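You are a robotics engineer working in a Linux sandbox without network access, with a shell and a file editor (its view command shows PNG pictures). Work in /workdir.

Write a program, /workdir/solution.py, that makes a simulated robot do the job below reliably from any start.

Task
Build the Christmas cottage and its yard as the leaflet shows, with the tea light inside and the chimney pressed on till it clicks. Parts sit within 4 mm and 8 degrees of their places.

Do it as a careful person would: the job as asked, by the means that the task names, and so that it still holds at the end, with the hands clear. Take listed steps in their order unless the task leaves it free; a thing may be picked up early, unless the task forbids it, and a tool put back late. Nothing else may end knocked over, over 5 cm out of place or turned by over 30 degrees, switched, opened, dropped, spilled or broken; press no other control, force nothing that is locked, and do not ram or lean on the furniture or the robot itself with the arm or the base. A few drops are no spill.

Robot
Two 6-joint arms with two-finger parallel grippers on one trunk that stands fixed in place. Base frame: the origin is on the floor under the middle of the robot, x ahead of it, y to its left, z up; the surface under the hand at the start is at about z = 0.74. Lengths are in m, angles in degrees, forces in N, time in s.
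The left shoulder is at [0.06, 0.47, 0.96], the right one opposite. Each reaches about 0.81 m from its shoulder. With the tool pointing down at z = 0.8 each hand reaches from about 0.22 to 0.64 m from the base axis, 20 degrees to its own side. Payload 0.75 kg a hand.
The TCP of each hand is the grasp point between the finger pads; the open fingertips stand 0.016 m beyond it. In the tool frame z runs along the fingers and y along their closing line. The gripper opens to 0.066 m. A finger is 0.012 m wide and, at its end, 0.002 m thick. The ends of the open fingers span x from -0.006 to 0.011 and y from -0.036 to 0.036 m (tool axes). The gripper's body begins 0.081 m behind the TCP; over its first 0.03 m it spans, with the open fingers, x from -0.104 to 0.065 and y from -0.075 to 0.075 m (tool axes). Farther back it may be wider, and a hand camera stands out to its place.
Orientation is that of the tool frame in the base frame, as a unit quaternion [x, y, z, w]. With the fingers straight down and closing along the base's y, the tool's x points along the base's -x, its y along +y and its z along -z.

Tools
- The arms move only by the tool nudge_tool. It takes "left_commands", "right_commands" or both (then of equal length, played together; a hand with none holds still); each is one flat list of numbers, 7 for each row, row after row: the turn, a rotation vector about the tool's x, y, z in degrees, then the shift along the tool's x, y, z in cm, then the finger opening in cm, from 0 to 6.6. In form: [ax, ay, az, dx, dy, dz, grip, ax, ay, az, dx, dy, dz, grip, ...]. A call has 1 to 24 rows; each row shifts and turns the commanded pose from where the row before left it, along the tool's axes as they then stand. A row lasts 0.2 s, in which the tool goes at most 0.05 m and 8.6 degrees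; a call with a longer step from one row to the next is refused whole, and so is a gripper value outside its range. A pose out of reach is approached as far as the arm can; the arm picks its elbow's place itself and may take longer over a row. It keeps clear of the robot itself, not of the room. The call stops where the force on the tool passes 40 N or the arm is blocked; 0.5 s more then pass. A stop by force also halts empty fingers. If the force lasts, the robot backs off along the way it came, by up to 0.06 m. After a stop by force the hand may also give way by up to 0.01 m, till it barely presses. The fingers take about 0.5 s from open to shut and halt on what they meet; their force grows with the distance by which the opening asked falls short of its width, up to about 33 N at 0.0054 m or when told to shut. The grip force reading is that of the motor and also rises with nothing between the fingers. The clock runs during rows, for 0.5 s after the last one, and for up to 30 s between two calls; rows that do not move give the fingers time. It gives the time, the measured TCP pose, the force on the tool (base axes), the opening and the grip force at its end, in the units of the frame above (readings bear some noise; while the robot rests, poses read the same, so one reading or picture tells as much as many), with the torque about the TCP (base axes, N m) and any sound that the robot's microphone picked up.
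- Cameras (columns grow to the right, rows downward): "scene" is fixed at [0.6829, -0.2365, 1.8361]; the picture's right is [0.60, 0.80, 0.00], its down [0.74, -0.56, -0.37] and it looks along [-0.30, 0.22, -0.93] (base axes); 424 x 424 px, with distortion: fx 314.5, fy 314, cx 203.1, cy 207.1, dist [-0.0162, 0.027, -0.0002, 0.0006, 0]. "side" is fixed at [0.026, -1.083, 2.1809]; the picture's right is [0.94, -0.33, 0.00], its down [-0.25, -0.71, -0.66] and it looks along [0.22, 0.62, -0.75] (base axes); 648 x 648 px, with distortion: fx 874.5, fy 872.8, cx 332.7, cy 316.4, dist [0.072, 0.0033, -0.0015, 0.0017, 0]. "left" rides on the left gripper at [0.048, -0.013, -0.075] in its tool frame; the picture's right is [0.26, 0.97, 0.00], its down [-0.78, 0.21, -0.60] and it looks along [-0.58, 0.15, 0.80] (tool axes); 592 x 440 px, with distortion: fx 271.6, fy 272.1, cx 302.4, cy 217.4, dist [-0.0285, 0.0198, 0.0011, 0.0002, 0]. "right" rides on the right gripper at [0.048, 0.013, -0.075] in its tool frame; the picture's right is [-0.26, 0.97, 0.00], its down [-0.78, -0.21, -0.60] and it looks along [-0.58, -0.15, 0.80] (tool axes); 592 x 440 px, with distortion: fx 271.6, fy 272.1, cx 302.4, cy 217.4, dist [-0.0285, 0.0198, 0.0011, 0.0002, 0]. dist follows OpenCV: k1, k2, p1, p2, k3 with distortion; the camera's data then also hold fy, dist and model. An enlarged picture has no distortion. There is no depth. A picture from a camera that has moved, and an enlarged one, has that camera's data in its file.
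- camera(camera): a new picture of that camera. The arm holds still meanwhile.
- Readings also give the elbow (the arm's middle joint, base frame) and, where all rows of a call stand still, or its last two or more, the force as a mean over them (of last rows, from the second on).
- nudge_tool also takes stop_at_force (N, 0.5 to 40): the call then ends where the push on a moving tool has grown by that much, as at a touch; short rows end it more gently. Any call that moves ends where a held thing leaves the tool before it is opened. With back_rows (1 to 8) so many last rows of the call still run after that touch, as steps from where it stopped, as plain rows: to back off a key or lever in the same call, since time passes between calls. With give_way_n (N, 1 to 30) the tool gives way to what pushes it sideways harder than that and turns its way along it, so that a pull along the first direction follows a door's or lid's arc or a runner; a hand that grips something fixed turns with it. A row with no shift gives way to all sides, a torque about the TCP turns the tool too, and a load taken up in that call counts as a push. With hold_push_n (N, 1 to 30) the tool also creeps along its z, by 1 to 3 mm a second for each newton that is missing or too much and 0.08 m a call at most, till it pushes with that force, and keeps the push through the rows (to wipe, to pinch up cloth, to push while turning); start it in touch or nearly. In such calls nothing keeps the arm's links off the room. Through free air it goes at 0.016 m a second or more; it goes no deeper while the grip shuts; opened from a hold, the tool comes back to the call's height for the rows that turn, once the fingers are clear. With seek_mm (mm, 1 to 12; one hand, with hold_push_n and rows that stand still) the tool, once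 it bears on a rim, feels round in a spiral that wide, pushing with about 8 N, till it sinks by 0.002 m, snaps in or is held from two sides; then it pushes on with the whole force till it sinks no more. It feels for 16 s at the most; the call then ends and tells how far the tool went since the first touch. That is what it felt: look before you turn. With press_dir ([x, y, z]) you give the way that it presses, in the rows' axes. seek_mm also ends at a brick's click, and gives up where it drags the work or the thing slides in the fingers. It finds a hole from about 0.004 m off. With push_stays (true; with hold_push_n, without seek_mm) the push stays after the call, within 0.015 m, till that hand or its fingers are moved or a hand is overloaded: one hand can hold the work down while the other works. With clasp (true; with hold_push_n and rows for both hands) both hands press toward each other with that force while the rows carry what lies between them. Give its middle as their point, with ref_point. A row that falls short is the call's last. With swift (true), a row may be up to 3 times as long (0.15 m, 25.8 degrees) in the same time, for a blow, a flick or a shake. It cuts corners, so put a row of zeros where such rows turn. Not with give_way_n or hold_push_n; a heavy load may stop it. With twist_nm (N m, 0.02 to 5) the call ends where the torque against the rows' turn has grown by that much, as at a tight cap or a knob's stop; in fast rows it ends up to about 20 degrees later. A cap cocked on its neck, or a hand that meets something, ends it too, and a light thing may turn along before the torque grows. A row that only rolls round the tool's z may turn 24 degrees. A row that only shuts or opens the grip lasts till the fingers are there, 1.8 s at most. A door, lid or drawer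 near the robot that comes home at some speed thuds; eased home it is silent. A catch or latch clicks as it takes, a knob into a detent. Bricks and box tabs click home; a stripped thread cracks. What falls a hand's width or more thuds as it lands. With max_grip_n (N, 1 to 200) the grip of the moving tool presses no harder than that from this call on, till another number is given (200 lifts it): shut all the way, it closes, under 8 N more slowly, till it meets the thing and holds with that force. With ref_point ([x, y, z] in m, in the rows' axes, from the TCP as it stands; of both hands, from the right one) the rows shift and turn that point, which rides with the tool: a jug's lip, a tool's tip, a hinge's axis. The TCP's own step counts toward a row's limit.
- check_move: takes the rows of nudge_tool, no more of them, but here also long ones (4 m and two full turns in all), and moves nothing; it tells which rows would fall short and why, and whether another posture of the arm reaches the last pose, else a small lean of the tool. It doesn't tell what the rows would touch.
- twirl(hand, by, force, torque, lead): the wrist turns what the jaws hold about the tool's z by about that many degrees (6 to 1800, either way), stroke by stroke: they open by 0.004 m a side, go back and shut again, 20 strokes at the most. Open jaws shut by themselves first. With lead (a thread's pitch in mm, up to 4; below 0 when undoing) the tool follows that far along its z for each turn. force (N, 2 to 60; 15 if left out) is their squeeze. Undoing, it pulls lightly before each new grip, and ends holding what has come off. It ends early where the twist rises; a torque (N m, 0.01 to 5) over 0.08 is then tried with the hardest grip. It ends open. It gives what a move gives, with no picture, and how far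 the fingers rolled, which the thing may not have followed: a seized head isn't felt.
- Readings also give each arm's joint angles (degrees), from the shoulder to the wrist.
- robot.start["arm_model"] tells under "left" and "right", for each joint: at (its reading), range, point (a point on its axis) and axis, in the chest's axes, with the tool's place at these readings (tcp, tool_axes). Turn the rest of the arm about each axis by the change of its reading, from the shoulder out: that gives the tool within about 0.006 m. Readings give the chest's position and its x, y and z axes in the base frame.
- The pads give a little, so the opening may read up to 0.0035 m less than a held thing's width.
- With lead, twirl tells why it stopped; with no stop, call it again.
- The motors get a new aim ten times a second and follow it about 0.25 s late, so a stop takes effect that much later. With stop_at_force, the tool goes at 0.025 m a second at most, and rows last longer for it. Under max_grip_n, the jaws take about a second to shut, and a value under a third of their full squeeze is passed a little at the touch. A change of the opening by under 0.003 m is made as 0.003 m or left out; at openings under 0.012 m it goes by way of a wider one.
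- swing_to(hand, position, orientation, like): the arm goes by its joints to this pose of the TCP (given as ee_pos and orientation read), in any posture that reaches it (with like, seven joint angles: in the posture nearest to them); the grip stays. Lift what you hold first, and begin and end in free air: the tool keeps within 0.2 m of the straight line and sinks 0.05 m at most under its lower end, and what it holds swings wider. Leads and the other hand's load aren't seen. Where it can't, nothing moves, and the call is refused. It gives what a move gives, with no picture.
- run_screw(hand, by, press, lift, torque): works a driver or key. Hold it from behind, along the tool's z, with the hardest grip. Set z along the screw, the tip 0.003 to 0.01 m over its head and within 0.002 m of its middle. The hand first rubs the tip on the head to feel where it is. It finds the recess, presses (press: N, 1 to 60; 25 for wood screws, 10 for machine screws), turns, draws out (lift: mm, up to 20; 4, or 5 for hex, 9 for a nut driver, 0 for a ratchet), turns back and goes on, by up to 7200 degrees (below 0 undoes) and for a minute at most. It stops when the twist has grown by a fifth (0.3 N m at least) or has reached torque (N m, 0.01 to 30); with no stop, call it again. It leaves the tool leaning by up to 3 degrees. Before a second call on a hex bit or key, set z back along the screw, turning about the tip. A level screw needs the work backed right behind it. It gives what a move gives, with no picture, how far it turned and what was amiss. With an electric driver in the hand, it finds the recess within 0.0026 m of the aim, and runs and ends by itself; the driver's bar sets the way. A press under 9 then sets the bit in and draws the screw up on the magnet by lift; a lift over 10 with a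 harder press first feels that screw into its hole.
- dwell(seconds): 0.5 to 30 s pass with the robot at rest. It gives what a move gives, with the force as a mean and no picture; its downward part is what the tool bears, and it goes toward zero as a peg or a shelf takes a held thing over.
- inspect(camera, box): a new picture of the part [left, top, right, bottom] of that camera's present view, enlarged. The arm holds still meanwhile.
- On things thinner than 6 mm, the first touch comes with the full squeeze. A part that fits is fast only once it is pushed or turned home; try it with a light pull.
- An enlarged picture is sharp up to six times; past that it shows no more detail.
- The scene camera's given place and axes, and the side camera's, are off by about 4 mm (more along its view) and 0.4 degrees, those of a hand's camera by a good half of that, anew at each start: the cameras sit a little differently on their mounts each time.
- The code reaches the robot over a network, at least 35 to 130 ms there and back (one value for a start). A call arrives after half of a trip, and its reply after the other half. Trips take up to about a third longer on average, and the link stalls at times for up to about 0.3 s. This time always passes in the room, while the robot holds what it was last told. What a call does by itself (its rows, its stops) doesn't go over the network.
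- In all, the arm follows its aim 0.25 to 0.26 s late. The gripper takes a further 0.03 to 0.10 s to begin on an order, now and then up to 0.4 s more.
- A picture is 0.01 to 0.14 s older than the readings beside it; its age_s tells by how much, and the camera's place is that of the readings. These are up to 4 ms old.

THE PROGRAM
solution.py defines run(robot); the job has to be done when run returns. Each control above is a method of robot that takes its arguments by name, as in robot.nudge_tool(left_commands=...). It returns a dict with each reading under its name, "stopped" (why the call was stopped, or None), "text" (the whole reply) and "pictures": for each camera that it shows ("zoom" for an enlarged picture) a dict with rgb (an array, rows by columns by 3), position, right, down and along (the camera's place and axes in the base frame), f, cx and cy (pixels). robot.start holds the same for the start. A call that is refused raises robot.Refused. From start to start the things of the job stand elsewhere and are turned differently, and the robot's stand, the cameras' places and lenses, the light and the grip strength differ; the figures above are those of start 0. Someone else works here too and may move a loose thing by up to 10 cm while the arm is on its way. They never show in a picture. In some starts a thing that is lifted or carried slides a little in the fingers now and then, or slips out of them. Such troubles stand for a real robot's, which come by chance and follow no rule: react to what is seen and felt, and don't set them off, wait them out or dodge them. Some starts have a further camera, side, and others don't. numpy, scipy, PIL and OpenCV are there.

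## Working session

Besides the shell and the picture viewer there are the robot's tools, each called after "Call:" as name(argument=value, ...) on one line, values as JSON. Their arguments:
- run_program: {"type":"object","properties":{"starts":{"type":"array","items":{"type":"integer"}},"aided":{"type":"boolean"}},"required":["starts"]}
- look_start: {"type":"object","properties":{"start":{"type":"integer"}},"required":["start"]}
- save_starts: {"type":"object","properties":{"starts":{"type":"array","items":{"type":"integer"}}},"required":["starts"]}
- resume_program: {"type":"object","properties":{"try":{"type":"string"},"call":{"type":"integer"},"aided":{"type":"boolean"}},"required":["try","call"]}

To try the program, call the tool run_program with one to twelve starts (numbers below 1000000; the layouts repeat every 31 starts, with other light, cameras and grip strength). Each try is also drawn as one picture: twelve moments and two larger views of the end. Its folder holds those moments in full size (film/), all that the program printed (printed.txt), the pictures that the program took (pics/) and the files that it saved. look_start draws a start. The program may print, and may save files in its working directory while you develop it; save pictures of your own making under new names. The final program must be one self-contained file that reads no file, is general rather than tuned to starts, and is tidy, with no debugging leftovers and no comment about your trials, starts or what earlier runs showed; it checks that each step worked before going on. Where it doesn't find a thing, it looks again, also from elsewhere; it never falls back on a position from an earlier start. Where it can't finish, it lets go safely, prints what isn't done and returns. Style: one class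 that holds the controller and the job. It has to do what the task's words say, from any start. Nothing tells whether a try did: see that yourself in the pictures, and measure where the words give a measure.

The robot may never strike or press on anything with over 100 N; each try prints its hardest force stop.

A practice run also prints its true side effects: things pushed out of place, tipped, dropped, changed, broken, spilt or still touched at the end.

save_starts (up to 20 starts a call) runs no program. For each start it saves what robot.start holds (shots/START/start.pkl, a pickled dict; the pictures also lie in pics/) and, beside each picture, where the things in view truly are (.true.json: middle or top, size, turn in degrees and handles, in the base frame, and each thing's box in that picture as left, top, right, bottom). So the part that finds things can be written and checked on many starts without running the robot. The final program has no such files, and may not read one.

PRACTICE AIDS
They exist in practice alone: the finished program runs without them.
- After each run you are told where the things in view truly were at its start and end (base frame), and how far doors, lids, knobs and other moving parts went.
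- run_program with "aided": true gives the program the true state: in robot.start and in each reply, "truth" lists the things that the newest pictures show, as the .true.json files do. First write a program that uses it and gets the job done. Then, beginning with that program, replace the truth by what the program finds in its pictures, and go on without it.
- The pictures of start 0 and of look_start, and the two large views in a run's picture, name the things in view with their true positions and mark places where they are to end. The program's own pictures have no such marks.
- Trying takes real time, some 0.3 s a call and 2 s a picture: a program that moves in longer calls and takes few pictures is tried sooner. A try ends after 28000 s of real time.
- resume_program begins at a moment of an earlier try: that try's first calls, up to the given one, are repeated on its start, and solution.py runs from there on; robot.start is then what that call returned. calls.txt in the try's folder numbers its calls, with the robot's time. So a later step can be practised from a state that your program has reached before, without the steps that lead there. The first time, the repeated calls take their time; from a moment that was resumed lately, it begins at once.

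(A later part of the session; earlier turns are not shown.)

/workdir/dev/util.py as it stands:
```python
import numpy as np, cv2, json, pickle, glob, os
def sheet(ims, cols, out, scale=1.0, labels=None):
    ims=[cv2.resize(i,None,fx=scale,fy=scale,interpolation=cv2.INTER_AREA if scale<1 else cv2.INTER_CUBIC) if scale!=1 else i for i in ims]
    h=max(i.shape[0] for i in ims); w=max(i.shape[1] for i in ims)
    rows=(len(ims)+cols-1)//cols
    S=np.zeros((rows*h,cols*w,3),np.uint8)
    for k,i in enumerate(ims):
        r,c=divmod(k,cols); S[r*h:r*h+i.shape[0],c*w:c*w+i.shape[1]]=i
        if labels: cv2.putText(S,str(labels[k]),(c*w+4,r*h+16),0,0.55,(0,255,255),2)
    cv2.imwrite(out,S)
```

Call:
run_program(starts=[7,43,41,46,31,34,42,44], aided=true)

```text
start 7: the program ran to its end; ended at 2104 s after 1170 calls; force stops 0; side effects: none; picture: runs/029_start7/film.png
truly, at the start (base frame, m): snowy yard base middle [0.52, 0.02, 0.752], turned -95.0 degrees; grooved corner post middle [0.371, 0.464, 0.785], turned -98.0 degrees; grooved corner post middle [0.362, 0.398, 0.785], turned -98.0 degrees; grooved corner post middle [0.353, 0.333, 0.785], turned -98.0 degrees; grooved corner post middle [0.344, 0.268, 0.785], turned -98.0 degrees; door wall middle [0.426, 0.421, 0.793], turned -98.0 degrees; window wall middle [0.408, 0.292, 0.793], turned -98.0 degrees; gable wall middle [0.488, 0.433, 0.812], turned -98.0 degrees; gable wall middle [0.563, 0.422, 0.812], turned -98.0 degrees; battery tea light middle [0.357, -0.242, 0.776], turned 57.0 degrees; cottage roof middle [0.568, 0.266, 0.794], turned -17.0 degrees; picket fence middle [0.337, -0.365, 0.77], turned -96.0 degrees; picket fence middle [0.392, -0.37, 0.77], turned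 -96.0 degrees; green brush tree middle [0.612, -0.201, 0.798], turned -121.0 degrees; pink brush tree middle [0.544, -0.305, 0.786], turned -96.0 degrees; red brush tree middle [0.536, -0.389, 0.794], turned -96.0 degrees
truly, at the end (base frame, m): snowy yard base middle [0.37, 0.046, 0.752], turned -95.0 degrees; grooved corner post middle [0.447, 0.092, 0.787], turned 175.0 degrees; grooved corner post middle [0.437, -0.013, 0.787], turned 85.0 degrees; grooved corner post middle [0.364, -0.007, 0.787], turned -5.0 degrees; grooved corner post middle [0.373, 0.099, 0.787], turned -95.0 degrees; door wall middle [0.354, 0.287, 0.762], turned -107.0 degrees; window wall middle [0.442, 0.039, 0.795], turned 85.0 degrees; gable wall middle [0.4, -0.01, 0.814], turned 175.0 degrees; gable wall middle [0.649, 0.44, 0.753], turned -65.0 degrees; battery tea light middle [0.405, 0.044, 0.778], turned 134.0 degrees; cottage roof middle [0.539, 0.079, 0.776], turned -97.0 degrees; picket fence middle [0.28, -0.004, 0.772], turned 85.0 degrees; picket fence middle [0.367, -0.342, 0.762], turned -81.0 degrees; green brush tree middle [0.441, 0.143, 0.806], turned -134.0 degrees; pink brush tree middle [0.359, 0.147, 0.788], turned 160.0 degrees; red brush tree middle [0.416, -0.061, 0.796], turned -87.0 degrees

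start 43: the program ran to its end; ended at 1977 s after 1267 calls; force stops 0; side effects: cottage front is still touched; picture: runs/029_start43/film.png
truly, at the start (base frame, m): snowy yard base middle [0.548, 0.099, 0.752], turned -95.0 degrees; grooved corner post middle [0.396, 0.493, 0.785], turned -91.0 degrees; grooved corner post middle [0.395, 0.427, 0.785], turned -91.0 degrees; grooved corner post middle [0.395, 0.361, 0.785], turned -91.0 degrees; grooved corner post middle [0.394, 0.295, 0.785], turned -91.0 degrees; door wall middle [0.456, 0.458, 0.793], turned -91.0 degrees; window wall middle [0.454, 0.328, 0.793], turned -91.0 degrees; gable wall middle [0.516, 0.477, 0.812], turned -91.0 degrees; gable wall middle [0.591, 0.476, 0.812], turned -91.0 degrees; battery tea light middle [0.611, -0.206, 0.776], turned 141.0 degrees; cottage roof middle [0.564, 0.339, 0.794], turned -91.0 degrees; picket fence middle [0.398, -0.299, 0.77], turned -90.0 degrees; picket fence middle [0.453, -0.298, 0.77], turned -90.0 degrees; green brush tree middle [0.597, -0.132, 0.804], turned -90.0 degrees; pink brush tree middle [0.379, -0.456, 0.753], turned 30.0 degrees; red brush tree middle [0.741, -0.31, 0.754], turned 5.0 degrees
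truly, at the end (base frame, m): snowy yard base middle [0.416, 0.066, 0.752], turned -95.0 degrees; grooved corner post middle [0.493, 0.112, 0.787], turned 174.0 degrees; grooved corner post middle [0.482, 0.006, 0.787], turned 85.0 degrees; grooved corner post middle [0.409, 0.013, 0.787], turned 174.0 degrees; grooved corner post middle [0.419, 0.119, 0.787], turned -95.0 degrees; door wall middle [0.409, 0.066, 0.945], turned 85.0 degrees; window wall middle [0.488, 0.058, 0.795], turned 84.0 degrees; gable wall middle [0.482, -0.439, 0.772], turned 120.0 degrees; gable wall middle [0.457, 0.115, 0.814], turned -6.0 degrees; battery tea light middle [0.451, 0.062, 0.778], turned -145.0 degrees; cottage roof middle [0.566, 0.339, 0.794], turned -92.0 degrees; picket fence middle [0.398, -0.299, 0.77], turned -90.0 degrees; picket fence middle [0.453, -0.298, 0.77], turned -90.0 degrees; green brush tree middle [0.597, -0.132, 0.804], turned -90.0 degrees; pink brush tree middle [0.379, -0.456, 0.753], turned 30.0 degrees; red brush tree middle [0.741, -0.31, 0.754], turned 5.0 degrees
EXC

start 41: the program ran to its end; ended at 3043 s after 1909 calls; force stops 0; side effects: none; picture: runs/029_start41/film.png
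truly, at the start (base frame, m): snowy yard base middle [0.457, -0.025, 0.752], turned -1.0 degrees; grooved corner post middle [0.357, 0.449, 0.785], turned -93.0 degrees; grooved corner post middle [0.353, 0.384, 0.785], turned -93.0 degrees; grooved corner post middle [0.349, 0.318, 0.785], turned -93.0 degrees; grooved corner post middle [0.346, 0.252, 0.785], turned -93.0 degrees; door wall middle [0.415, 0.411, 0.793], turned -93.0 degrees; window wall middle [0.408, 0.281, 0.793], turned -93.0 degrees; gable wall middle [0.476, 0.428, 0.812], turned -93.0 degrees; gable wall middle [0.551, 0.424, 0.812], turned -93.0 degrees; battery tea light middle [0.634, -0.295, 0.759], turned -93.0 degrees; cottage roof middle [0.536, 0.267, 0.794], turned -137.0 degrees; picket fence middle [0.354, -0.361, 0.77], turned -91.0 degrees; picket fence middle [0.409, -0.362, 0.77], turned -91.0 degrees; green brush tree middle [0.612, -0.2, 0.798], turned 144.0 degrees; pink brush tree middle [0.495, -0.513, 0.753], turned 177.0 degrees; red brush tree middle [0.554, -0.368, 0.794], turned -91.0 degrees
truly, at the end (base frame, m): snowy yard base middle [0.384, 0.038, 0.752], turned -2.0 degrees; grooved corner post middle [0.333, 0.111, 0.788], turned -92.0 degrees; grooved corner post middle [0.439, 0.107, 0.788], turned 178.0 degrees; grooved corner post middle [0.436, 0.035, 0.788], turned 88.0 degrees; grooved corner post middle [0.33, 0.039, 0.788], turned -92.0 degrees; door wall middle [0.383, 0.037, 0.795], turned 178.0 degrees; window wall middle [0.386, 0.109, 0.795], turned -1.0 degrees; gable wall middle [0.456, 0.309, 0.76], turned 140.0 degrees; gable wall middle [0.671, -0.485, 0.772], turned -1.0 degrees; battery tea light middle [0.384, 0.072, 0.778],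 turned 141.0 degrees; cottage roof middle [0.378, 0.068, 0.855], turned -2.0 degrees; picket fence middle [0.439, -0.05, 0.772], turned 178.0 degrees; picket fence middle [0.402, -0.262, 0.782], turned -91.0 degrees; green brush tree middle [0.282, 0.103, 0.806], turned -98.0 degrees; pink brush tree middle [0.283, 0.021, 0.788], turned 64.0 degrees; red brush tree middle [0.488, 0.09, 0.796], turned -97.0 degrees

start 46: the program ran to its end; ended at 2870 s after 1696 calls; force stops 0; side effects: none; picture: runs/029_start46/film.png
truly, at the start (base frame, m): snowy yard base middle [0.49, 0.115, 0.752], turned -90.0 degrees; grooved corner post middle [0.371, 0.558, 0.785], turned -103.0 degrees; grooved corner post middle [0.356, 0.494, 0.785], turned -103.0 degrees; grooved corner post middle [0.341, 0.43, 0.785], turned -103.0 degrees; grooved corner post middle [0.326, 0.365, 0.785], turned -103.0 degrees; door wall middle [0.422, 0.511, 0.793], turned -103.0 degrees; window wall middle [0.392, 0.384, 0.793], turned -103.0 degrees; gable wall middle [0.485, 0.517, 0.812], turned -103.0 degrees; gable wall middle [0.558, 0.5, 0.812], turned -103.0 degrees; battery tea light middle [0.361, -0.112, 0.776], turned 124.0 degrees; cottage roof middle [0.551, 0.38, 0.785], turned 77.0 degrees; picket fence middle [0.358, -0.244, 0.77], turned -93.0 degrees; picket fence middle [0.413, -0.247, 0.77], turned -93.0 degrees; green brush tree middle [0.623, -0.151, 0.798], turned 31.0 degrees; pink brush tree middle [0.562, -0.174, 0.786], turned -93.0 degrees; red brush tree middle [0.559, -0.326, 0.788], turned 152.0 degrees
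truly, at the end (base frame, m): snowy yard base middle [0.371, 0.117, 0.752], turned -90.0 degrees; grooved corner post middle [0.442, 0.171, 0.787], turned -180.0 degrees; grooved corner post middle [0.443, 0.065, 0.787], turned 90.0 degrees; grooved corner post middle [0.369, 0.064, 0.787], turned -90.0 degrees; grooved corner post middle [0.368, 0.17, 0.787], turned -90.0 degrees; door wall middle [0.438, -0.396, 0.788], turned 89.0 degrees; window wall middle [0.442, 0.117, 0.795], turned 90.0 degrees; gable wall middle [0.406, 0.064, 0.814], turned -179.0 degrees; gable wall middle [0.406, 0.17, 0.814], turned 0.0 degrees; battery tea light middle [0.406, 0.116, 0.778], turned -124.0 degrees; cottage roof middle [0.406, 0.116, 0.859], turned 90.0 degrees; picket fence middle [0.285, 0.058, 0.772], turned 90.0 degrees; picket fence middle [0.392, -0.239, 0.762], turned -93.0 degrees; green brush tree middle [0.432, 0.22, 0.806], turned 38.0 degrees; pink brush tree middle [0.35, 0.217, 0.788], turned 94.0 degrees; red brush tree middle [0.427, 0.014, 0.796], turned 176.0 degrees

start 31: the program ran to its end; ended at 2093 s after 1286 calls; force stops 0; side effects: cottage fir2 on the floor; picture: runs/029_start31/film.png
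truly, at the start (base frame, m): snowy yard base middle [0.517, 0.042, 0.752], turned 83.0 degrees; grooved corner post middle [0.345, 0.439, 0.785], turned -78.0 degrees; grooved corner post middle [0.359, 0.375, 0.785], turned -78.0 degrees; grooved corner post middle [0.372, 0.31, 0.785], turned -78.0 degrees; grooved corner post middle [0.386, 0.246, 0.785], turned -78.0 degrees; door wall middle [0.411, 0.417, 0.793], turned -78.0 degrees; window wall middle [0.438, 0.29, 0.793], turned -78.0 degrees; gable wall middle [0.466, 0.449, 0.812], turned -78.0 degrees; gable wall middle [0.539, 0.465, 0.812], turned -78.0 degrees; battery tea light middle [0.337, -0.191, 0.776], turned 23.0 degrees; cottage roof middle [0.572, 0.305, 0.794], turned 96.0 degrees; picket fence middle [0.353, -0.359, 0.77], turned -94.0 degrees; picket fence middle [0.408, -0.362, 0.77], turned -94.0 degrees; green brush tree middle [0.564, -0.208, 0.804], turned -94.0 degrees; pink brush tree middle [0.621, -0.221, 0.78], turned 84.0 degrees; red brush tree middle [0.328, -0.433, 0.788], turned 95.0 degrees
truly, at the end (base frame, m): snowy yard base middle [0.37, 0.042, 0.752], turned 83.0 degrees; grooved corner post middle [0.292, -0.002, 0.787], turned -7.0 degrees; grooved corner post middle [0.305, 0.103, 0.787], turned -97.0 degrees; grooved corner post middle [0.316, 0.211, 0.749], turned -64.0 degrees; grooved corner post middle [0.366, -0.011, 0.787], turned 83.0 degrees; door wall middle [0.372, 0.041, 0.795], turned 83.0 degrees; window wall middle [0.299, 0.05, 0.795], turned -97.0 degrees; gable wall middle [0.343, 0.098, 0.814], turned 172.0 degrees; gable wall middle [0.328, -0.007, 0.814], turned 172.0 degrees; battery tea light middle [0.336, 0.046, 0.778], turned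 -5.0 degrees; cottage roof middle [0.335, 0.046, 0.859], turned 82.0 degrees; picket fence middle [0.463, 0.089, 0.772], turned -97.0 degrees; picket fence middle [0.449, -0.027, 0.772], turned -97.0 degrees; green brush tree middle [0.296, -0.053, 0.806], turned 42.0 degrees; pink brush tree middle [0.378, -0.06, 0.788], turned -140.0 degrees; red brush tree middle [-0.507, -0.023, 0.014], turned -34.0 degrees

start 34: the program ran to its end; ended at 1734 s after 1049 calls; force stops 0; side effects: none; picture: runs/029_start34/film.png
truly, at the start (base frame, m): snowy yard base middle [0.431, 0.007, 0.752], turned -174.0 degrees; grooved corner post middle [0.369, 0.397, 0.785], turned -86.0 degrees; grooved corner post middle [0.374, 0.331, 0.785], turned -86.0 degrees; grooved corner post middle [0.379, 0.265, 0.785], turned -86.0 degrees; grooved corner post middle [0.384, 0.2, 0.785], turned -86.0 degrees; door wall middle [0.431, 0.367, 0.793], turned -86.0 degrees; window wall middle [0.441, 0.237, 0.793], turned -86.0 degrees; gable wall middle [0.49, 0.391, 0.812], turned -86.0 degrees; gable wall middle [0.564, 0.397, 0.812], turned -86.0 degrees; battery tea light middle [0.311, -0.218, 0.765], turned 53.0 degrees; cottage roof middle [0.559, 0.243, 0.794], turned 148.0 degrees; picket fence middle [0.365, -0.365, 0.77], turned -90.0 degrees; picket fence middle [0.42, -0.365, 0.77], turned -90.0 degrees; green brush tree middle [0.565, -0.2, 0.804], turned -90.0 degrees; pink brush tree middle [0.7, -0.335, 0.753], turned 89.0 degrees; red brush tree middle [0.577, -0.437, 0.788], turned -56.0 degrees
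truly, at the end (base frame, m): snowy yard base middle [0.392, 0.043, 0.752], turned -175.0 degrees; grooved corner post middle [0.451, -0.025, 0.788], turned 95.0 degrees; grooved corner post middle [0.346, -0.034, 0.787], turned 5.0 degrees; grooved corner post middle [0.339, 0.04, 0.787], turned -85.0 degrees; grooved corner post middle [0.445, 0.049, 0.788], turned -175.0 degrees; door wall middle [0.391, 0.045, 0.795], turned -175.0 degrees; window wall middle [0.398, -0.03, 0.795], turned 5.0 degrees; gable wall middle [0.342, 0.002, 0.814], turned -85.0 degrees; gable wall middle [0.449, 0.013, 0.814], turned 95.0 degrees; battery tea light middle [0.395, 0.009, 0.778], turned -146.0 degrees; cottage roof middle [0.393, 0.007, 0.859], turned -174.0 degrees; picket fence middle [0.327, 0.123, 0.772], turned 5.0 degrees; picket fence middle [0.392, -0.308, 0.762], turned -85.0 degrees; green brush tree middle [0.5, -0.01, 0.806], turned 24.0 degrees; pink brush tree middle [0.49, 0.071, 0.788], turned 60.0 degrees; red brush tree middle [0.295, -0.021, 0.796], turned 166.0 degrees

start 42: the program ran to its end; ended at 1822 s after 1063 calls; force stops 0; side effects: none; picture: runs/029_start42/film.png
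truly, at the start (base frame, m): snowy yard base middle [0.485, 0.11, 0.752], turned 83.0 degrees; grooved corner post middle [0.415, 0.522, 0.785], turned -88.0 degrees; grooved corner post middle [0.417, 0.456, 0.785], turned -88.0 degrees; grooved corner post middle [0.419, 0.39, 0.785], turned -88.0 degrees; grooved corner post middle [0.421, 0.324, 0.785], turned -88.0 degrees; door wall middle [0.476, 0.488, 0.793], turned -88.0 degrees; window wall middle [0.48, 0.358, 0.793], turned -88.0 degrees; gable wall middle [0.536, 0.51, 0.812], turned -88.0 degrees; gable wall middle [0.611, 0.512, 0.812], turned -88.0 degrees; battery tea light middle [0.596, -0.133, 0.776], turned -166.0 degrees; cottage roof middle [0.578, 0.353, 0.794], turned 71.0 degrees; picket fence middle [0.405, -0.259, 0.77], turned -94.0 degrees; picket fence middle [0.46, -0.262, 0.77], turned -94.0 degrees; green brush tree middle [0.668, -0.193, 0.798], turned -16.0 degrees; pink brush tree middle [0.541, -0.419, 0.753], turned -13.0 degrees; red brush tree middle [0.604, -0.277, 0.794], turned -94.0 degrees
truly, at the end (base frame, m): snowy yard base middle [0.416, 0.104, 0.752], turned 84.0 degrees; grooved corner post middle [0.34, 0.059, 0.788], turned -6.0 degrees; grooved corner post middle [0.35, 0.165, 0.787], turned -96.0 degrees; grooved corner post middle [0.424, 0.157, 0.787], turned 174.0 degrees; grooved corner post middle [0.411, 0.051, 0.788], turned 84.0 degrees; door wall middle [0.417, 0.104, 0.795], turned -97.0 degrees; window wall middle [0.368, 0.326, 0.753], turned -88.0 degrees; gable wall middle [0.386, 0.161, 0.814], turned -6.0 degrees; gable wall middle [0.536, 0.426, 0.76], turned -18.0 degrees; battery tea light middle [0.438, 0.002, 0.778], turned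 -155.0 degrees; cottage roof middle [0.381, 0.107, 0.857], turned 84.0 degrees; picket fence middle [0.508, 0.153, 0.772], turned 84.0 degrees; picket fence middle [0.495, 0.037, 0.772], turned -96.0 degrees; green brush tree middle [0.343, 0.009, 0.806], turned 69.0 degrees; pink brush tree middle [0.471, -0.491, 0.752], turned -176.0 degrees; red brush tree middle [0.372, 0.212, 0.796], turned -135.0 degrees

start 44: the program ran to its end; ended at 1881 s after 1054 calls; force stops 0; side effects: fir star tipped; cottage rear on the floor; fir star was pushed out of place; picture: runs/029_start44/film.png
truly, at the start (base frame, m): snowy yard base middle [0.468, 0.043, 0.752], turned -79.0 degrees; grooved corner post middle [0.37, 0.456, 0.785], turned -91.0 degrees; grooved corner post middle [0.368, 0.39, 0.785], turned -91.0 degrees; grooved corner post middle [0.367, 0.324, 0.785], turned -91.0 degrees; grooved corner post middle [0.365, 0.258, 0.785], turned -91.0 degrees; door wall middle [0.429, 0.42, 0.793], turned -91.0 degrees; window wall middle [0.426, 0.29, 0.793], turned -91.0 degrees; gable wall middle [0.489, 0.438, 0.812], turned -91.0 degrees; gable wall middle [0.564, 0.436, 0.812], turned -91.0 degrees; battery tea light middle [0.543, -0.254, 0.776], turned -171.0 degrees; cottage roof middle [0.557, 0.296, 0.794], turned 2.0 degrees; picket fence middle [0.359, -0.354, 0.77], turned -91.0 degrees; picket fence middle [0.414, -0.355, 0.77], turned -91.0 degrees; green brush tree middle [0.562, -0.194, 0.804], turned -91.0 degrees; pink brush tree middle [0.621, -0.263, 0.78], turned -171.0 degrees; red brush tree middle [0.459, -0.429, 0.788], turned -14.0 degrees
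truly, at the end (base frame, m): snowy yard base middle [0.374, 0.046, 0.752], turned -78.0 degrees; grooved corner post middle [0.433, 0.113, 0.787], turned -168.0 degrees; grooved corner post middle [0.455, 0.009, 0.787], turned 102.0 degrees; grooved corner post middle [0.383, -0.006, 0.787], turned 11.0 degrees; grooved corner post middle [0.36, 0.097, 0.787], turned -78.0 degrees; door wall middle [0.372, 0.046, 0.795], turned -78.0 degrees; window wall middle [0.423, 0.261, 0.002], turned -75.0 degrees; gable wall middle [0.419, 0.001, 0.814], turned 12.0 degrees; gable wall middle [0.397, 0.105, 0.814], turned 12.0 degrees; battery tea light middle [0.408, 0.054, 0.778], turned -104.0 degrees; cottage roof middle [0.408, 0.051, 0.859], turned -78.0 degrees; picket fence middle [0.401, -0.057, 0.764], turned 82.0 degrees; picket fence middle [0.278, 0.085, 0.772], turned -77.0 degrees; green brush tree middle [0.413, 0.159, 0.806], turned 13.0 degrees; pink brush tree middle [0.333, 0.139, 0.788], turned 131.0 degrees; red brush tree middle [0.449, -0.043, 0.796], turned 15.0 degrees
```

```bash
cd /workdir; dev/sm 29 | cut -c1-1800
```

```text
7: pre:0 @0[<stopped in row 16 (left hand): the held >] post1:2 post2:1 post3:1 post4:3 @202[NOT held: DROP; X slipped out of fingers] tealight:1 @275[X sits badly in fingers] gable1:1 gable2:0 @368[NOT held: DROP; <heard: thud>; X slipped out of fingers; fingers missed X; no finger gets under X*2; GAVE UP] windowwall:2 doorwall:0 @460[NOT held: DROP; X slipped out of fingers; no finger gets under X*3; GAVE UP] roof:1 @482[NOT held: DROP; X slipped out of fingers] chimney:1H @545[<heard: snap>] greentree:1H @609[NOT held: DROP; X slipped out of fingers] pinktree:1H redtree:1 @751[there is no free way] snowman:1 lamp:3 fence1:0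 @880[NOT held: DROP; X slipped out of fingers; X can't be found*3; GAVE UP] fence2:1
31: pre:0 post1:1 post2:0 @114[NOT held: DROP; X slipped out of fingers; ASIDE post 2; no grip gets hold of X; ASIDE post 2; no grip gets hold of X; ASIDE post 2; no grip gets hold of X; GAVE UP] post3:7 post4:3 tealight:1 gable1:1HH @306[NOT held: DROP; <heard: thud>; X slipped out of fingers] gable2:1 windowwall:1 doorwall:2 @509[NOT held: DROP; X slipped out of fingers] roof:1 chimney:1 @679[X sits badly in fingers; <heard: snap>] greentree:1 pinktree:1 redtree:0 @824[NOT held: DROP; <heard: thud>; X slipped out of fingers; X can't be found*3; GAVE UP] snowman:2 lamp:1H @1070[NOT held: DROP; X slipped out of fingers] fence1:1 fence2:2H @1189[NOT held: DROP; X slipped out of fingers]
34: pre:0 post1:1 post2:1H @121[NOT held: DROP; X slipped out of fingers] post3:1 post4:1 tealight:1 gable1:1 @311[NOT held: DROP] gable2:1 windowwall:1 doorwall:1 @456[NOT held: DROP; <heard: thud>; X slipped out of fingers] roof:1 chimney:1 @562[<heard: snap>] greentree:1 pinktree:1H redtree:1 @703[NOT held: DROP; <heard: thud>; X slipped out of fingers] snowman:1H @759[NOT held: DROP; X slipped out of fingers] lamp:1H fence1:0 @906[NOT held: DROP; X slipped out of fingers; ASIDE fence 1; no grip gets hold of X; ASIDE fence 1; no grip gets hold of X; ASIDE fence 1; no grip gets hold of X; GAVE UP] fence2:5H
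41: pre:0 post1:1 @76[NOT held: DROP; X slipped out of fingers] post2:1 post3:1 post4:1 tealight:1H @243[NOT held: DROP; X slipped out of fingers] gable1:0 @322[NOT held: DROP; X slipped out of fingers; no finger gets under X*3; GAVE UP] gable2:48H @345[X doesn't go in*4; GAVE UP; ASIDE gable 2] windowwall:3HH @782[NOT held: DROP; X slipped out of fingers; there is no free way] doorwall:1 roof:1 chimney:26 @986[<heard: snap>; X doesn't go in*2; base ?; GAVE UP] greentree:1H @1302[X ?; NOT held: DROP; <heard: thud>; X slipped out of fingers] pinktree:1H redtree:1H snowman:1 lamp:1 fence1:0 @1594[NOT held: DROP; X slipped out of fingers; X can't be found*3; GAVE UP] fence2:2
42: pre:0 post1:1 post2:1 post3:1 @142[NOT held: DROP; <heard: thud>; X slipped out of fingers] post4:2 tealight:0 @242[ASIDE tea light; no grip gets hold of X; ASIDE tea light; no grip gets hold of X; ASIDE tea light; no grip gets hold of X; ASIDE tea light; no grip gets hold of X; GAVE UP] gable1:1 gable2:0 @307[NOT held: DROP; X slipped out of fingers; no finger gets under X*3; GAVE UP] windowwall:0 @329[NOT held: DROP; X slipped out of fingers; no finger gets under X*3; GAVE UP] doorwall:1 roof:1 chimney:1 @451[NOT held: DROP; <heard: thud>; X slipped out of fingers; <heard: snap>] greentree:1 pinktree:0 @562[NOT held: DROP; <heard: thud>; X slipped out of fingers; X can't be found*2; fingers missed X; GAVE UP] redtree:1H snowman:1H @822[ASIDE snowman; there is no free way] lamp:1 fence1:1 fence2:1H @971[NOT held: DROP; X slipped out of fingers]
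43: pre:0 post1:1 post2:1 @107[NOT held: DROP; X slipped out of fingers] post3:1 post4:3 tealight:1 @262[NOT held: DROP; <heard: thud>; X slipped out of fingers; X sits badly in fingers] gable1:36H @381[NOT held: DROP; <heard: thud>; X slipped out of fingers; X doesn't go in*3; GAVE UP; ASIDE gable 1] gable2:1 @736[NOT held: DROP; X slipped out of fingers] windowwall:4 doorwall:40 @879[X doesn't go in*2; a place is out of reach; X doesn't go in; GAVE UP; ASIDE door wall; there is no free way; ASIDE door wall; there is no free way; ASIDE door wall; there is no free way; ASIDE door wall; there is no free way; EXC <run_path>.Trouble: the door wall doesn't go in; EXC <run_path>.Trouble: there is no free way]
44: pre:0 post1:2 post2:1H @115[NOT held: DROP; X slipped out of fingers] post3:3 post4:3 tealight:1 @297[NOT held: DROP; <heard: thud>; X slipped out of fingers] gable1:1 @365[NOT held: DROP; <heard: thud>; X slipped out of fingers] gable2:1 windowwall:0 @478[NOT held: DROP; X slipped out of fingers; X ?; fingers missed X; <heard: thud>; X slipped out of fingers; GAVE UP] doorwall:4 roof:1 chimney:1H @651[<heard: snap>] greentree:1H @723[NOT held: DROP; <heard: thud>; X slipped out of fingers] pinktree:1 redtree:1 snowman:1 lamp:1 fence1:1 fence2:0 @1002[NOT held: DROP; <heard: thud>; X slipped out of fingers; X ?; ASIDE fence 2; no grip gets hold of X; ASIDE fence 2; no grip gets hold of X; GAVE UP]
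46: pre:0 @0[ASIDE chimney; no grip gets hold of chimney; ASIDE chimney; no grip gets hold of chimney; ASIDE chimney; no grip gets hold of chimney; ASIDE chimney; no grip gets hold of chimney; ASIDE chimney; no grip gets hold of chimney; ASIDE chimney; no grip gets hold of chimney; ASIDE chimney; no grip gets hold of chimney; ASIDE chimney; no grip gets hold of chimney] post1:1 post2:1H @110[NOT held: DROP; X slipped out of fingers] post3:1 post4:1 tealight:1 gable1:1H @306[NOT held: DROP; <heard: thud>; X slipped out of fingers] gable2:1 windowwall:1 @437[NOT held: DROP; X slipped out of fingers] doorwall:48HHH @509[X doesn't go in*4; GAVE UP; ASIDE door wall] roof:2 @1027[NOT held: DROP; X slipped out of fingers] chimney:0H @1097[ASIDE lamp; NOT held: DROP; <heard: thud>; X slipped out of fingers; ASIDE chimney; no grip gets hold of X; ASIDE chimney; no grip gets hold of X; GAVE UP] greentree:1H pinktree:2 redtree:1 snowman:1 lamp:1H fence1:0 @1409[NOT held: DROP; X slipped out of fingers; X can't be found*2; ASIDE fence 1; no grip gets hold of X; GAVE UP] fence2:1
```

```bash
cd /workdir && dev/lr 29 42 242 275 200 | grep -v "see#" | head -30; ls runs/029_start42/cp_*; cat src/e_plan.py
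```

```text
[242 372s] RESULT post 4 [ 0.04 -0.25  0.15 -0.06 -0.02  1.  ]
[242 372s] ===== tea light 497s real
[242 372s] PLAN tea light 7.8s start right -20/r0 0.86 end right -20/r0 0.08 STOP [440.   0. 760.] = 7.3
[251 400s] closed tea light 36.60 38.00 [ 0.54 -0.   -0.61  0.    0.31  0.  ]
[253 403s] PLAN tea light 5.6s start right -19/r0 0.00 end right -19/r0 0.06 STOP [440.   0. 760.] = 5.9
[260 433s]   seek#76 tea light 0.77>0.79
[266 441s]   seek#78 tea light 0.45>0.73 -> [  0.23   1.04 -11.34  -0.47   0.07  -0.  ]
[266 441s] PLAN tea light 2.4s none
[266 441s] ASIDE tea light
[266 441s] PLAN tea light 2.5s none
[266 441s] PLAN tea light 2.6s none
[266 441s] PLAN tea light 2.4s none
[266 441s] PLAN tea light 2.3s none
[266 441s] PLAN tea light 2.4s none
[266 441s] TROUBLE no grip gets hold of the tea light
[266 441s]   doubt
[266 441s] PLAN tea light 2.4s none
[266 441s] ASIDE tea light
[266 441s] PLAN tea light 2.3s none
[266 441s] PLAN tea light 2.4s none
[266 441s] PLAN tea light 2.5s none
[266 441s] PLAN tea light 2.4s none
[266 441s] PLAN tea light 2.3s none
[266 441s] TROUBLE no grip gets hold of the tea light
[266 441s]   doubt
[266 441s] PLAN tea light 2.4s none
[266 441s] ASIDE tea light
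[266 441s] PLAN tea light 2.3s none
[266 441s] PLAN tea light 2.4s none
[266 441s] PLAN tea light 2.3s none
runs/029_start42/cp_chimney_523.pkl
runs/029_start42/cp_cleared_64.pkl
runs/029_start42/cp_cleared_74.pkl
runs/029_start42/cp_doorwall_409.pkl
runs/029_start42/cp_drag_74.pkl
runs/029_start42/cp_end_1063.pkl
runs/029_start42/cp_failgable2_329.pkl
runs/029_start42/cp_failpinktree_765.pkl
runs/029_start42/cp_failtealight_266.pkl
runs/029_start42/cp_failwindowwall_366.pkl
runs/029_start42/cp_fence1_971.pkl
runs/029_start42/cp_fence2_1049.pkl
runs/029_start42/cp_gable1_307.pkl
runs/029_start42/cp_greentree_562.pkl
runs/029_start42/cp_lamp_934.pkl
runs/029_start42/cp_pin_349.pkl
runs/029_start42/cp_pin_585.pkl
runs/029_start42/cp_pin_601.pkl
runs/029_start42/cp_pin_617.pkl
runs/029_start42/cp_pin_634.pkl
runs/029_start42/cp_pin_656.pkl
runs/029_start42/cp_pin_687.pkl
runs/029_start42/cp_pin_703.pkl
runs/029_start42/cp_pin_718.pkl
runs/029_start42/cp_post1_108.pkl
runs/029_start42/cp_post2_142.pkl
runs/029_start42/cp_post3_199.pkl
runs/029_start42/cp_post4_242.pkl
runs/029_start42/cp_redtree_822.pkl
runs/029_start42/cp_roof_451.pkl
runs/029_start42/cp_snowman_900.pkl
runs/029_start42/cp_survey_19.pkl
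runs/029_start42/cp_trouble_155.pkl
runs/029_start42/cp_trouble_266.pkl
runs/029_start42/cp_trouble_321.pkl
runs/029_start42/cp_trouble_329.pkl
runs/029_start42/cp_trouble_341.pkl
runs/029_start42/cp_trouble_366.pkl
runs/029_start42/cp_trouble_467.pkl
runs/029_start42/cp_trouble_576.pkl
runs/029_start42/cp_trouble_671.pkl
runs/029_start42/cp_trouble_747.pkl
runs/029_start42/cp_trouble_764.pkl
runs/029_start42/cp_trouble_856.pkl
runs/029_start42/cp_trouble_984.pkl
    # ------------------------------------------------------------ planning ways

    def partner(self, arm):
        return next(other for other in self.arms.values() if other is not arm)

    def strain(self, arm, tool):
        """How awkward a posture is: infinite where the arm can't take it."""
        joints = self.joints_to(arm, tool)
        if joints is None or np.any(joints < JOINT_LOW + 6 * DEG) or np.any(joints > JOINT_HIGH - 6 * DEG):
            return np.inf
        _, _, elbow, roll, wrist, _ = joints / DEG
        if elbow < 26 or wrist < 12 or abs(roll) > 120:
            return np.inf
        return (max(55 - elbow, 0) / 20) ** 2 + (max(35 - wrist, 0) / 20) ** 2

    def bulk(self, arm, tool):
        """The arm with its load, were its tool there."""
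        load = [thing(arm.load.kind, tool @ arm.load.hold)] if arm.load else []
        return arm_things(arm.hand, tool, max(arm.opening, arm.grip)) + load

    def obstacles(self, arm):
        other = self.partner(arm)
        return self.others(arm.load) + arm_things(other.hand, other.tool, other.opening)

    def passable(self, arm, path, margin):
        """Whether a path keeps a margin from everything; near its ends the margin is less."""
        obstacles, tools = self.obstacles(arm), [self.true_tool(arm, joints) for joints in path]
        gone = np.cumsum([0] + [norm(twist_between(*pair) * [1, 1, 1, 0.12, 0.12, 0.12]) for pair in zip(tools, tools[1:])])
        ends = [max(gap(self.bulk(arm, tool), obstacles, margin), 0) - 3 * MM for tool in (tools[0], tools[-1])]
        needed = np.minimum(margin, np.minimum(ends[0] + 0.2 * gone, ends[1] + 0.2 * (gone[-1] - gone)))
        return all(gap(self.bulk(arm, tool), obstacles, need) >= need for tool, need in zip(tools, needed) if need > 0)

    def raised(self, arm, tool, height):
        """The way up to a height, drawn in toward the shoulder as far as the reach demands."""
        inward, path = unit((shoulder(arm.hand) - tool[:3, 3]) * [1, 1, 0]), []
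        while tool[2, 3] < height:
            tool = shifted(tool, 0.02 * Z)
            options = [shifted(tool, inward * step) for step in np.arange(0, 0.05, 0.004)]
            tool = next((option for option in options if self.strain(arm, option) < np.inf), None)
            if tool is None:
                break
            path.append(self.joints_to(arm, tool))
        return path

    def route(self, arm, goal, margin):
        """A free path of the joints to a pose of the tool, or None."""
        rest = self.joints_to(arm, self.rest_pose(arm))
        for detour in ([], [rest]):
            for height in (0, 0.88, 0.93, 0.98, 1.03, 1.08):
                path = [arm.joints] + self.raised(arm, arm.tool, height)
                last = self.raised(arm, goal, height)[::-1] + [self.joints_to(arm, goal)]
                for joints in detour + last[:1]:
                    span = joints - path[-1]
                    count = int(max(norm(span[:3]) / (3 * DEG), norm(span[3:]) / (6 * DEG))) + 1
                    path += [path[-1] + span * (index + 1) / count for index in range(count)]
                if self.passable(arm, path + last[1:], margin):
                    return path[1:] + last[1:]
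        return None

    def rest_pose(self, arm):
        return pose(DOWN, [0.25, 0.36 * SIDE[arm.hand], 1.04])

    def travel(self, arm, goal, alone=False, room=()):
        """Takes the tool to a pose. The other arm makes way if it is near the path, or near these further poses."""
        if self.joints_to(arm, goal) is None:
            raise Trouble("a place is out of reach")
        other = self.partner(arm)
        path = self.route(arm, goal, 0.025)
        if not alone and (not path or any(gap(self.bulk(arm, tool), self.bulk(other, other.tool), 0.03) < 0.03
                                          for tool in (goal, *room))):
            if not self.withdraw(other) and self.withdraw(arm):
                self.withdraw(other)
            path = self.route(arm, goal, 0.025)
        for margin in (0.02, 0.012, 0.005):
            path = path or self.route(arm, goal, margin)
        if not path:
            raise Trouble("there is no free way")
        if self.follow(arm, path, rest=2)["stopped"]:
            raise Trouble("the arm was stopped on its way")

    def withdraw(self, arm):
        """Takes an arm out of the way; tells whether that worked."""
        with suppress(Trouble):
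            self.travel(arm, self.rest_pose(arm), alone=True)
            return True
        return False

    def settle(self, arm, goal, slack, tries=4):
        """Corrects the tool till its pads are within some slack of their goal."""
        for _ in range(tries):
            error = lever(arm.tool[:3, :3] @ PADS) @ twist_between(arm.tool, goal)
            if norm(error[:3]) < slack and norm(error[3:]) < 1.5 * DEG:
                break
            self.move(arm, goal)

    def viewpoints(self, arm, items, target, distance, axis=None, busy=(), elevation=35):
        """Poses from which a hand sees some things, if it can be along a level axis, each with its cost."""
        rows = np.vstack([np.c_[carry(item.pose, item.shape.patches[::4, :3]), item.shape.patches[::4, 3:6] @ item.pose[:3, :3].T]
                          for item in items])
        choices, views = [], []
        for azimuth in range(0, 360, 15):
            askew = 0 if axis is None else 2 * (1 - abs(turn(Z * azimuth * DEG)[:, 0] @ unit(axis * [1, 1, 0])))
            for slope in (25, 35, 47, 60):
                for scale in (1, 1.3, 1.6, 2):
                    tool = eye_pose(arm, target, distance * scale, slope, azimuth)
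                    choices.append((self.strain(arm, tool) + askew + ((slope - elevation) / 35) ** 2 + 2 * (scale - 1), tool))
        others = self.others(*map(self.things.get, {item.name for item in items})) + list(busy)
        for cost, tool in sorted(choices, key=lambda choice: choice[0]):
            if cost >= min([view.cost + 1.5 for view in views] + [12]):
                break
            if gap(arm_things(arm.hand, tool, WIDE), others + items, 0.03) >= 0.03:
                eye = (tool @ arm.lens)[:3, 3]
                rays = rows[:, :3] - eye
                weight = np.maximum(-(unit(rays) * rows[:, 3:]).sum(1), 0) / (0.02 + norm(rows[:, :3] - target))
                hidden = np.average(cast(others, eye, unit(rays))[0] < norm(rays) - 2 * MM, weights=weight + 1e-12)
                views.append(Record(arm=arm, tool=tool, cost=cost + 6 * hidden))
        return views

    def watch_from(self, views, alone=False):
        """Takes a hand to the best of these viewpoints to which there is a way. Gives its arm, or None."""
        for view in sorted(views, key=lambda view: view.cost)[:8]:
            if not alone or self.route(view.arm, view.tool, 0.02):
                view.arm.grip = WIDE
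                self.travel(view.arm, view.tool, alone)
                return view.arm
        return None

    # ------------------------------------------------------------ planning grips

    def held_grip(self, item):
        return altered(item.grip, pose=inverse(item.hold))

    def easiest(self, arm, item, frames, grip, rise, bound=np.inf):
        """Of several poses of a part, the one that is easiest to reach with this grip, as a link of a plan, or None.

        Where the open fingers have no room, a narrower opening is tried.
        """
        obstacles, best = self.others(item), None
        tools = [(frame, frame @ grip.pose) for frame in frames]
        choices = [(self.strain(arm, tool) + (1 + tool[2, 2]) + 4 * tool[2, 1] ** 2, frame, tool)
                   for frame, tool in tools if tool[2, 2] < (0.2 if item.holder else 0.05) and abs(tool[2, 1]) < 0.5]
        for effort, frame, tool in sorted(choices, key=lambda choice: choice[0]):
            if effort >= bound:
                break
            effort += self.strain(arm, shifted(tool, rise * Z))
            for cost, opening in ((effort, grip.opening), (effort + 1, grip.width + 9 * MM), (effort + 4, grip.width + 4.5 * MM)):
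                for height in (0.003 if item.holder else 0, 0.015, 0.04):
                    if cost < bound:
                        pieces = arm_things(arm.hand, shifted(tool, height * Z), opening)
                        far = gap(pieces[2:], obstacles + [moved(item, frame)], 0.03)
                        near = min(gap(pieces[:2], obstacles, 0.007), 2 * gap(pieces[:2], [moved(item, frame)], 0.004)) if far > 0.008 else 0
                        cost += (1 - near / 0.007) ** 2 + 2 * (1 - far / 0.03) ** 2 if near > 0.001 else np.inf
                if cost < bound:
                    bound, best = cost, Record(arm=arm, grip=grip, frame=frame, opening=opening, cost=cost)
        return best

    def free_places(self, item, around, margin):
        """Upright poses of a part on level ground and away from other things, those nearest to a point first."""
        table, supports = self.fixed[0].shape.solids[0], self.fixed[:1] + [self.things[name] for name in BOARDS]
        places, rim = TABLE_GRID[::4, ::4].reshape(-1, 3), item.shape.radius + margin / 2
        places = places[np.all((places > table.low + rim)[:, :2] & (places < table.high - rim)[:, :2], 1)]
        heights = ground(supports, places[:, None] + lattice((X, 1), (Y, 1)) * item.shape.radius)
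        places = np.c_[places[:, :2], heights[:, 0]][np.ptp(heights, axis=1) < MM]
        for place in places[np.argsort(norm(places[:, :2] - around[:2]))]:
            probe = [moved(item, pose(None, place + (0.004 - item.shape.skin[:, 2].min()) * Z))]
            if gap(probe, supports, 0.003) >= 0.003 and gap(probe, self.others(item, *supports), margin) >= margin:
                yield shifted(probe[0].pose, -0.004 * Z)

    def stopovers(self, item):
        """Where a part can be stood to be taken anew, on level ground or in a free hole: what bears it, and its pose."""
        if item.kind in FLAT_FOOTED:
            spots = [carry(self.things["base"].pose, -0.06 * Y), [0.3, -0.05], [0.3, 0.05], [0.42, 0], [0.36, -0.25], [0.36, 0.25]]
            return [(None, frame) for around in spots for frame in islice(self.free_places(item, np.array(around), 0.02), 1)]
        holes = [(self.things[name], self.things[name].pose @ flat(*spot)) for name, spots in
                 (("base", YARD_HOLES), ("board", BOARD_HOLES)) for spot in spots.values() if item.kind in spots]
        return [(board, frame) for board, frame in holes if norm(frame[:3, 3] - item.pose[:3, 3]) > 0.01
                and gap([moved(item, frame)], self.others(item, board, self.fixed[0]), 0.005) >= 0.005]

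    def meeting(self, item, giver, taker):
        """How one hand can pass a part to the other: the cost, the part's pose and both grips, or None."""
        def hand(link, grip, back, opening):
            pieces = arm_things(link.arm.hand, backed(grip, back), opening)
            return pieces[:3] + pieces[4:]

        second, choices = taker.grip.pose, []
        for spin in range(0, 360, 30 if PARTS[item.kind].round else 360):
            first = flat(0, 0, 0, spin) @ giver.grip.pose
            room = 0.015 * (first[:3, 2] @ second[:3, 2] < 0.55)
            for back in (0, 0.015, 0.035):
                if room > 0.004:
                    room = gap(hand(giver, first, 0, giver.grip.width), hand(taker, second, back, taker.grip.opening), room)
                if room > 0.004:
                    room = gap(hand(giver, first, back, giver.grip.opening), hand(taker, second, 0, taker.grip.width), room)
            if room > 0.004:
                choices.append((4 * (1 - room / 0.015) ** 2, first))
        best, obstacles = None, self.others(item)
        for cramp, first in sorted(choices, key=lambda choice: choice[0])[:3]:
            pairs = ((giver.arm, first), (taker.arm, second))
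            merit = sum(ATTITUDES @ grip[:3, 2] @ [0.25, -0.5 * SIDE[arm.hand], -0.83] for arm, grip in pairs)
            for attitude in ATTITUDES[np.argsort(-merit)[:25]]:
                for place in ((0.33, 0, 1.0), (0.28, 0, 0.93), (0.4, 0, 1.05), (0.33, -0.15, 0.98), (0.33, 0.15, 1.02)):
                    frame = pose(attitude, place - attitude @ item.shape.middle)
                    cost = cramp + sum(self.strain(arm, backed(frame @ grip, back)) for arm, grip in pairs for back in (0, 0.06))
                    if cost < (best.cost - 0.1 if best else np.inf):
                        bodies = [arm_things(arm.hand, frame @ grip, WIDE) for arm, grip in pairs]
                        if (gap(bodies[0] + bodies[1] + [moved(item, frame)], obstacles, 0.03) >= 0.03
                                and gap(bodies[0][2:], bodies[1][2:], 0.025) >= 0.025):
                            best = Record(cost=cost, frame=frame, hold=inverse(first), grip=taker.grip)
        return best

    def plan(self, item, goals, rise, final=True):
        """The next step in taking a part to one of some poses, or None.

        That is one grip for the whole way, or the first of some grips by the hands in turn, or a grip with which
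        the part is stood somewhere else and taken anew. A hold that has failed counts as worse. Unless the goal is
        final, any last grip will do.
        """
        kind, arms, care = PARTS[item.kind], list(self.arms.values()), 1 if final else 0.1
        grips = [altered(grip, cost=grip.cost + 1.5 * item.faults.count(grip.rank)) for grip in kind.grips]
        held = item.holder and Record(arm=item.holder, cost=0, grip=self.held_grip(item))
        choices = [(arm, grip) for grip in grips for arm in arms]
        source = Record(frames=ways_round(item.pose, kind.turns if kind.round else 1), rise=0.04, links={})
        goal, meetings = Record(frames=goals, rise=rise, links={}), {}

        def link(place, arm, grip):
            if held and place is source:
                return held
            if (arm.hand, id(grip)) not in place.links:
                place.links[arm.hand, id(grip)] = self.easiest(arm, item, place.frames, grip, place.rise, 12)
            return place.links[arm.hand, id(grip)]

        def direct(first, second, weight, best):
            for arm, grip in [(held.arm, held.grip)] if held and first is source else choices:
                cost = weight * grip.cost
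                start = cost < best.cost and link(first, arm, grip)
                end = start and cost + start.cost < best.cost and link(second, arm, grip)
                if end and cost + start.cost + end.cost < best.cost:
                    best = Record(start=start, end=end, meeting=None, stopover=False, cost=cost + start.cost + end.cost)
            return best

        def passing(giver, taker):
            if (id(giver), id(taker)) not in meetings:
                meetings[id(giver), id(taker)] = self.meeting(item, giver, taker)
            return meetings[id(giver), id(taker)]

        best = direct(source, goal, care, Record(start=None, cost=np.inf))
        if best.start and (held or best.cost < HANDOVER_COST + 1):
            return best
        starts = [held] if held else list(filter(None, (link(source, *choice) for choice in choices)))
        ends = list(filter(None, (link(goal, arm, grip) for arm, grip in choices if starts and care * grip.cost < 6)))
        for board, frame in self.stopovers(item) if ends and final else ():
            stop, toll = Record(frames=ways_round(frame, 12), rise=0.04, links={}), STOPOVER_COST + 2 * bool(board)
            there = direct(source, stop, 1 if board else 0.2, Record(start=None, cost=best.cost - toll))
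            onward = there.start and direct(stop, goal, care, Record(start=None, cost=best.cost - toll - there.cost))
            if onward and onward.start:
                best = altered(there, stopover=True, board=board, cost=toll + there.cost + onward.cost)
        chains = [(start, end) for start in starts for end in ends if start.arm is not end.arm]
        aids = {arm.hand: [Record(arm=self.partner(arm), grip=grip) for grip in grips if abs(grip.pose[2, 2]) < 0.6]
                for arm in arms}
        chains += [(start, aid, end) for start in sorted(starts, key=lambda start: start.cost)[:4]
                   for end in sorted((end for end in ends if end.arm is start.arm), key=lambda end: end.cost + end.grip.cost)[:3]
                   for aid in aids[start.arm.hand]]
        costs = [links[0].cost + HANDOVER_COST * (len(links) - 1) + links[-1].cost + care * links[-1].grip.cost for links in chains]
        for cost, links in sorted(zip(costs, chains), key=lambda chain: chain[0]):
            if cost > best.cost - 0.5 or len(meetings) > 3000:
                break
            for giver, taker in zip(links, links[1:]):
                cost = cost + passing(giver, taker).cost if cost < best.cost and passing(giver, taker) else np.inf
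            if cost < best.cost:
                best = Record(start=links[0], end=links[-1], meeting=passing(*links[:2]), stopover=False, cost=cost)
        return best if best.start else None
```

```bash
cd /workdir && dev/lr 29 42 253 266 220 | head -20; cat dev/dv.py | head -60; cat dev/t28.py; cat dev/pl.py
```

```text
[253 403s] PLAN tea light 5.6s start right -19/r0 0.00 end right -19/r0 0.06 STOP [440.   0. 760.] = 5.9
[260 433s]   see#75 r sur 1.4 base:305/333(0.4) boar:127/127(0.6) tea :63/79(0.5) 
[260 433s]   seek#76 tea light 0.77>0.79
[266 441s]   see#77 r sur 1.3 base:314/337(0.4) boar:130/130(0.3) !tea light:0.48
[266 441s]   seek#78 tea light 0.45>0.73 -> [  0.23   1.04 -11.34  -0.47   0.07  -0.  ]
[266 441s]   see#79 r sur 0.2 tea :30/38(0.4) 
[266 441s] PLAN tea light 2.4s none
[266 441s] ASIDE tea light
[266 441s] PLAN tea light 2.5s none
[266 441s] PLAN tea light 2.6s none
[266 441s] PLAN tea light 2.4s none
[266 441s] PLAN tea light 2.3s none
[266 441s] PLAN tea light 2.4s none
[266 441s] TROUBLE no grip gets hold of the tea light
[266 441s]   doubt
[266 441s] PLAN tea light 2.4s none
[266 441s] ASIDE tea light
[266 441s] PLAN tea light 2.3s none
[266 441s] PLAN tea light 2.4s none
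[266 441s] PLAN tea light 2.5s none
import sys,glob,pickle,json,time; sys.path.insert(0,'/workdir/dev')
from util import sheet
_s=''.join(open(f).read() for f in sorted(glob.glob('/workdir/src/*.py')))+'\n'+open('/workdir/dev/devkit.py').read()
open('/tmp/all.py','w').write(_s); exec(compile(_s,'/tmp/all.py','exec'))
def load(path):
    class Up(pickle.Unpickler):
        def persistent_load(p,k): return SHAPES.get(k)
    b=Dev.__new__(Dev); n,d=Up(open(sorted(glob.glob(path))[-1],'rb')).load(); vars(b).update(d); b.logf=sys.stdout; b.robot=Record(n=n,t=0)
    for t in b.things.values(): t.faults=getattr(t,'faults',[])
    return b
# plans every step from the state after the drag, seating each part in thought
from dv import *
for f in sys.argv[1:]:
    b=load(f); b.log=lambda *a:None; out=[]; t=time.time()
    for n,p,s in STEPS:
        it=b.things[n]; seat=b.things[p].pose@s
        if it.pose[2,3]<0: out.append(n+':lost'); continue
        pl=b.plan_for(it,seat)
        out.append('%s:%s'%(n[:4]+n[-1]*n[-1].isdigit(),'%.0f%s r%d>%d'%(pl.cost,'S' if pl.stopover else 'H' if pl.meeting else '',pl.start.grip.rank,pl.end.grip.rank) if pl else 'NONE')) if not pl or pl.cost>4 or 'tree' in n else 0
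        it.pose=seat; it.done=True; it.parent=b.things[p]
    print(f.split('/')[2],(b.things['base'].pose[:2,3]*1e3).round(),' '.join(out),'%.0fs'%(time.time()-t),flush=True)
from dv import *
def why(b,name,parent,spot):
    it=b.things[name]; kind=PARTS[it.kind]; seat=b.things[parent].pose@spot
    print(name,middle_of(it)*1e3,'axis',it.pose[:3,2],'seat',seat[:3,3]*1e3)
    for arm in b.arms.values():
        for what,frames,rise in (('take',ways_round(it.pose,kind.turns if kind.round else 1),.04),('set',ways_round(seat,kind.turns),kind.entry+.02)):
            r=[(l.cost,np.degrees(np.arctan2(-g.pose[2,0],-g.pose[2,2])),g.rank) for g in kind.grips for l in [b.easiest(arm,it,frames,g,rise,12)] if l]
            print(' ',arm.hand,what,len(r),[('%.1f %d r%d'%x) for x in sorted(r)[:8]])
if __name__=='__main__':
    b=load(sys.argv[1]); 
    for n,p,s in STEPS:
        if n==sys.argv[2]: why(b,n,p,s)
```

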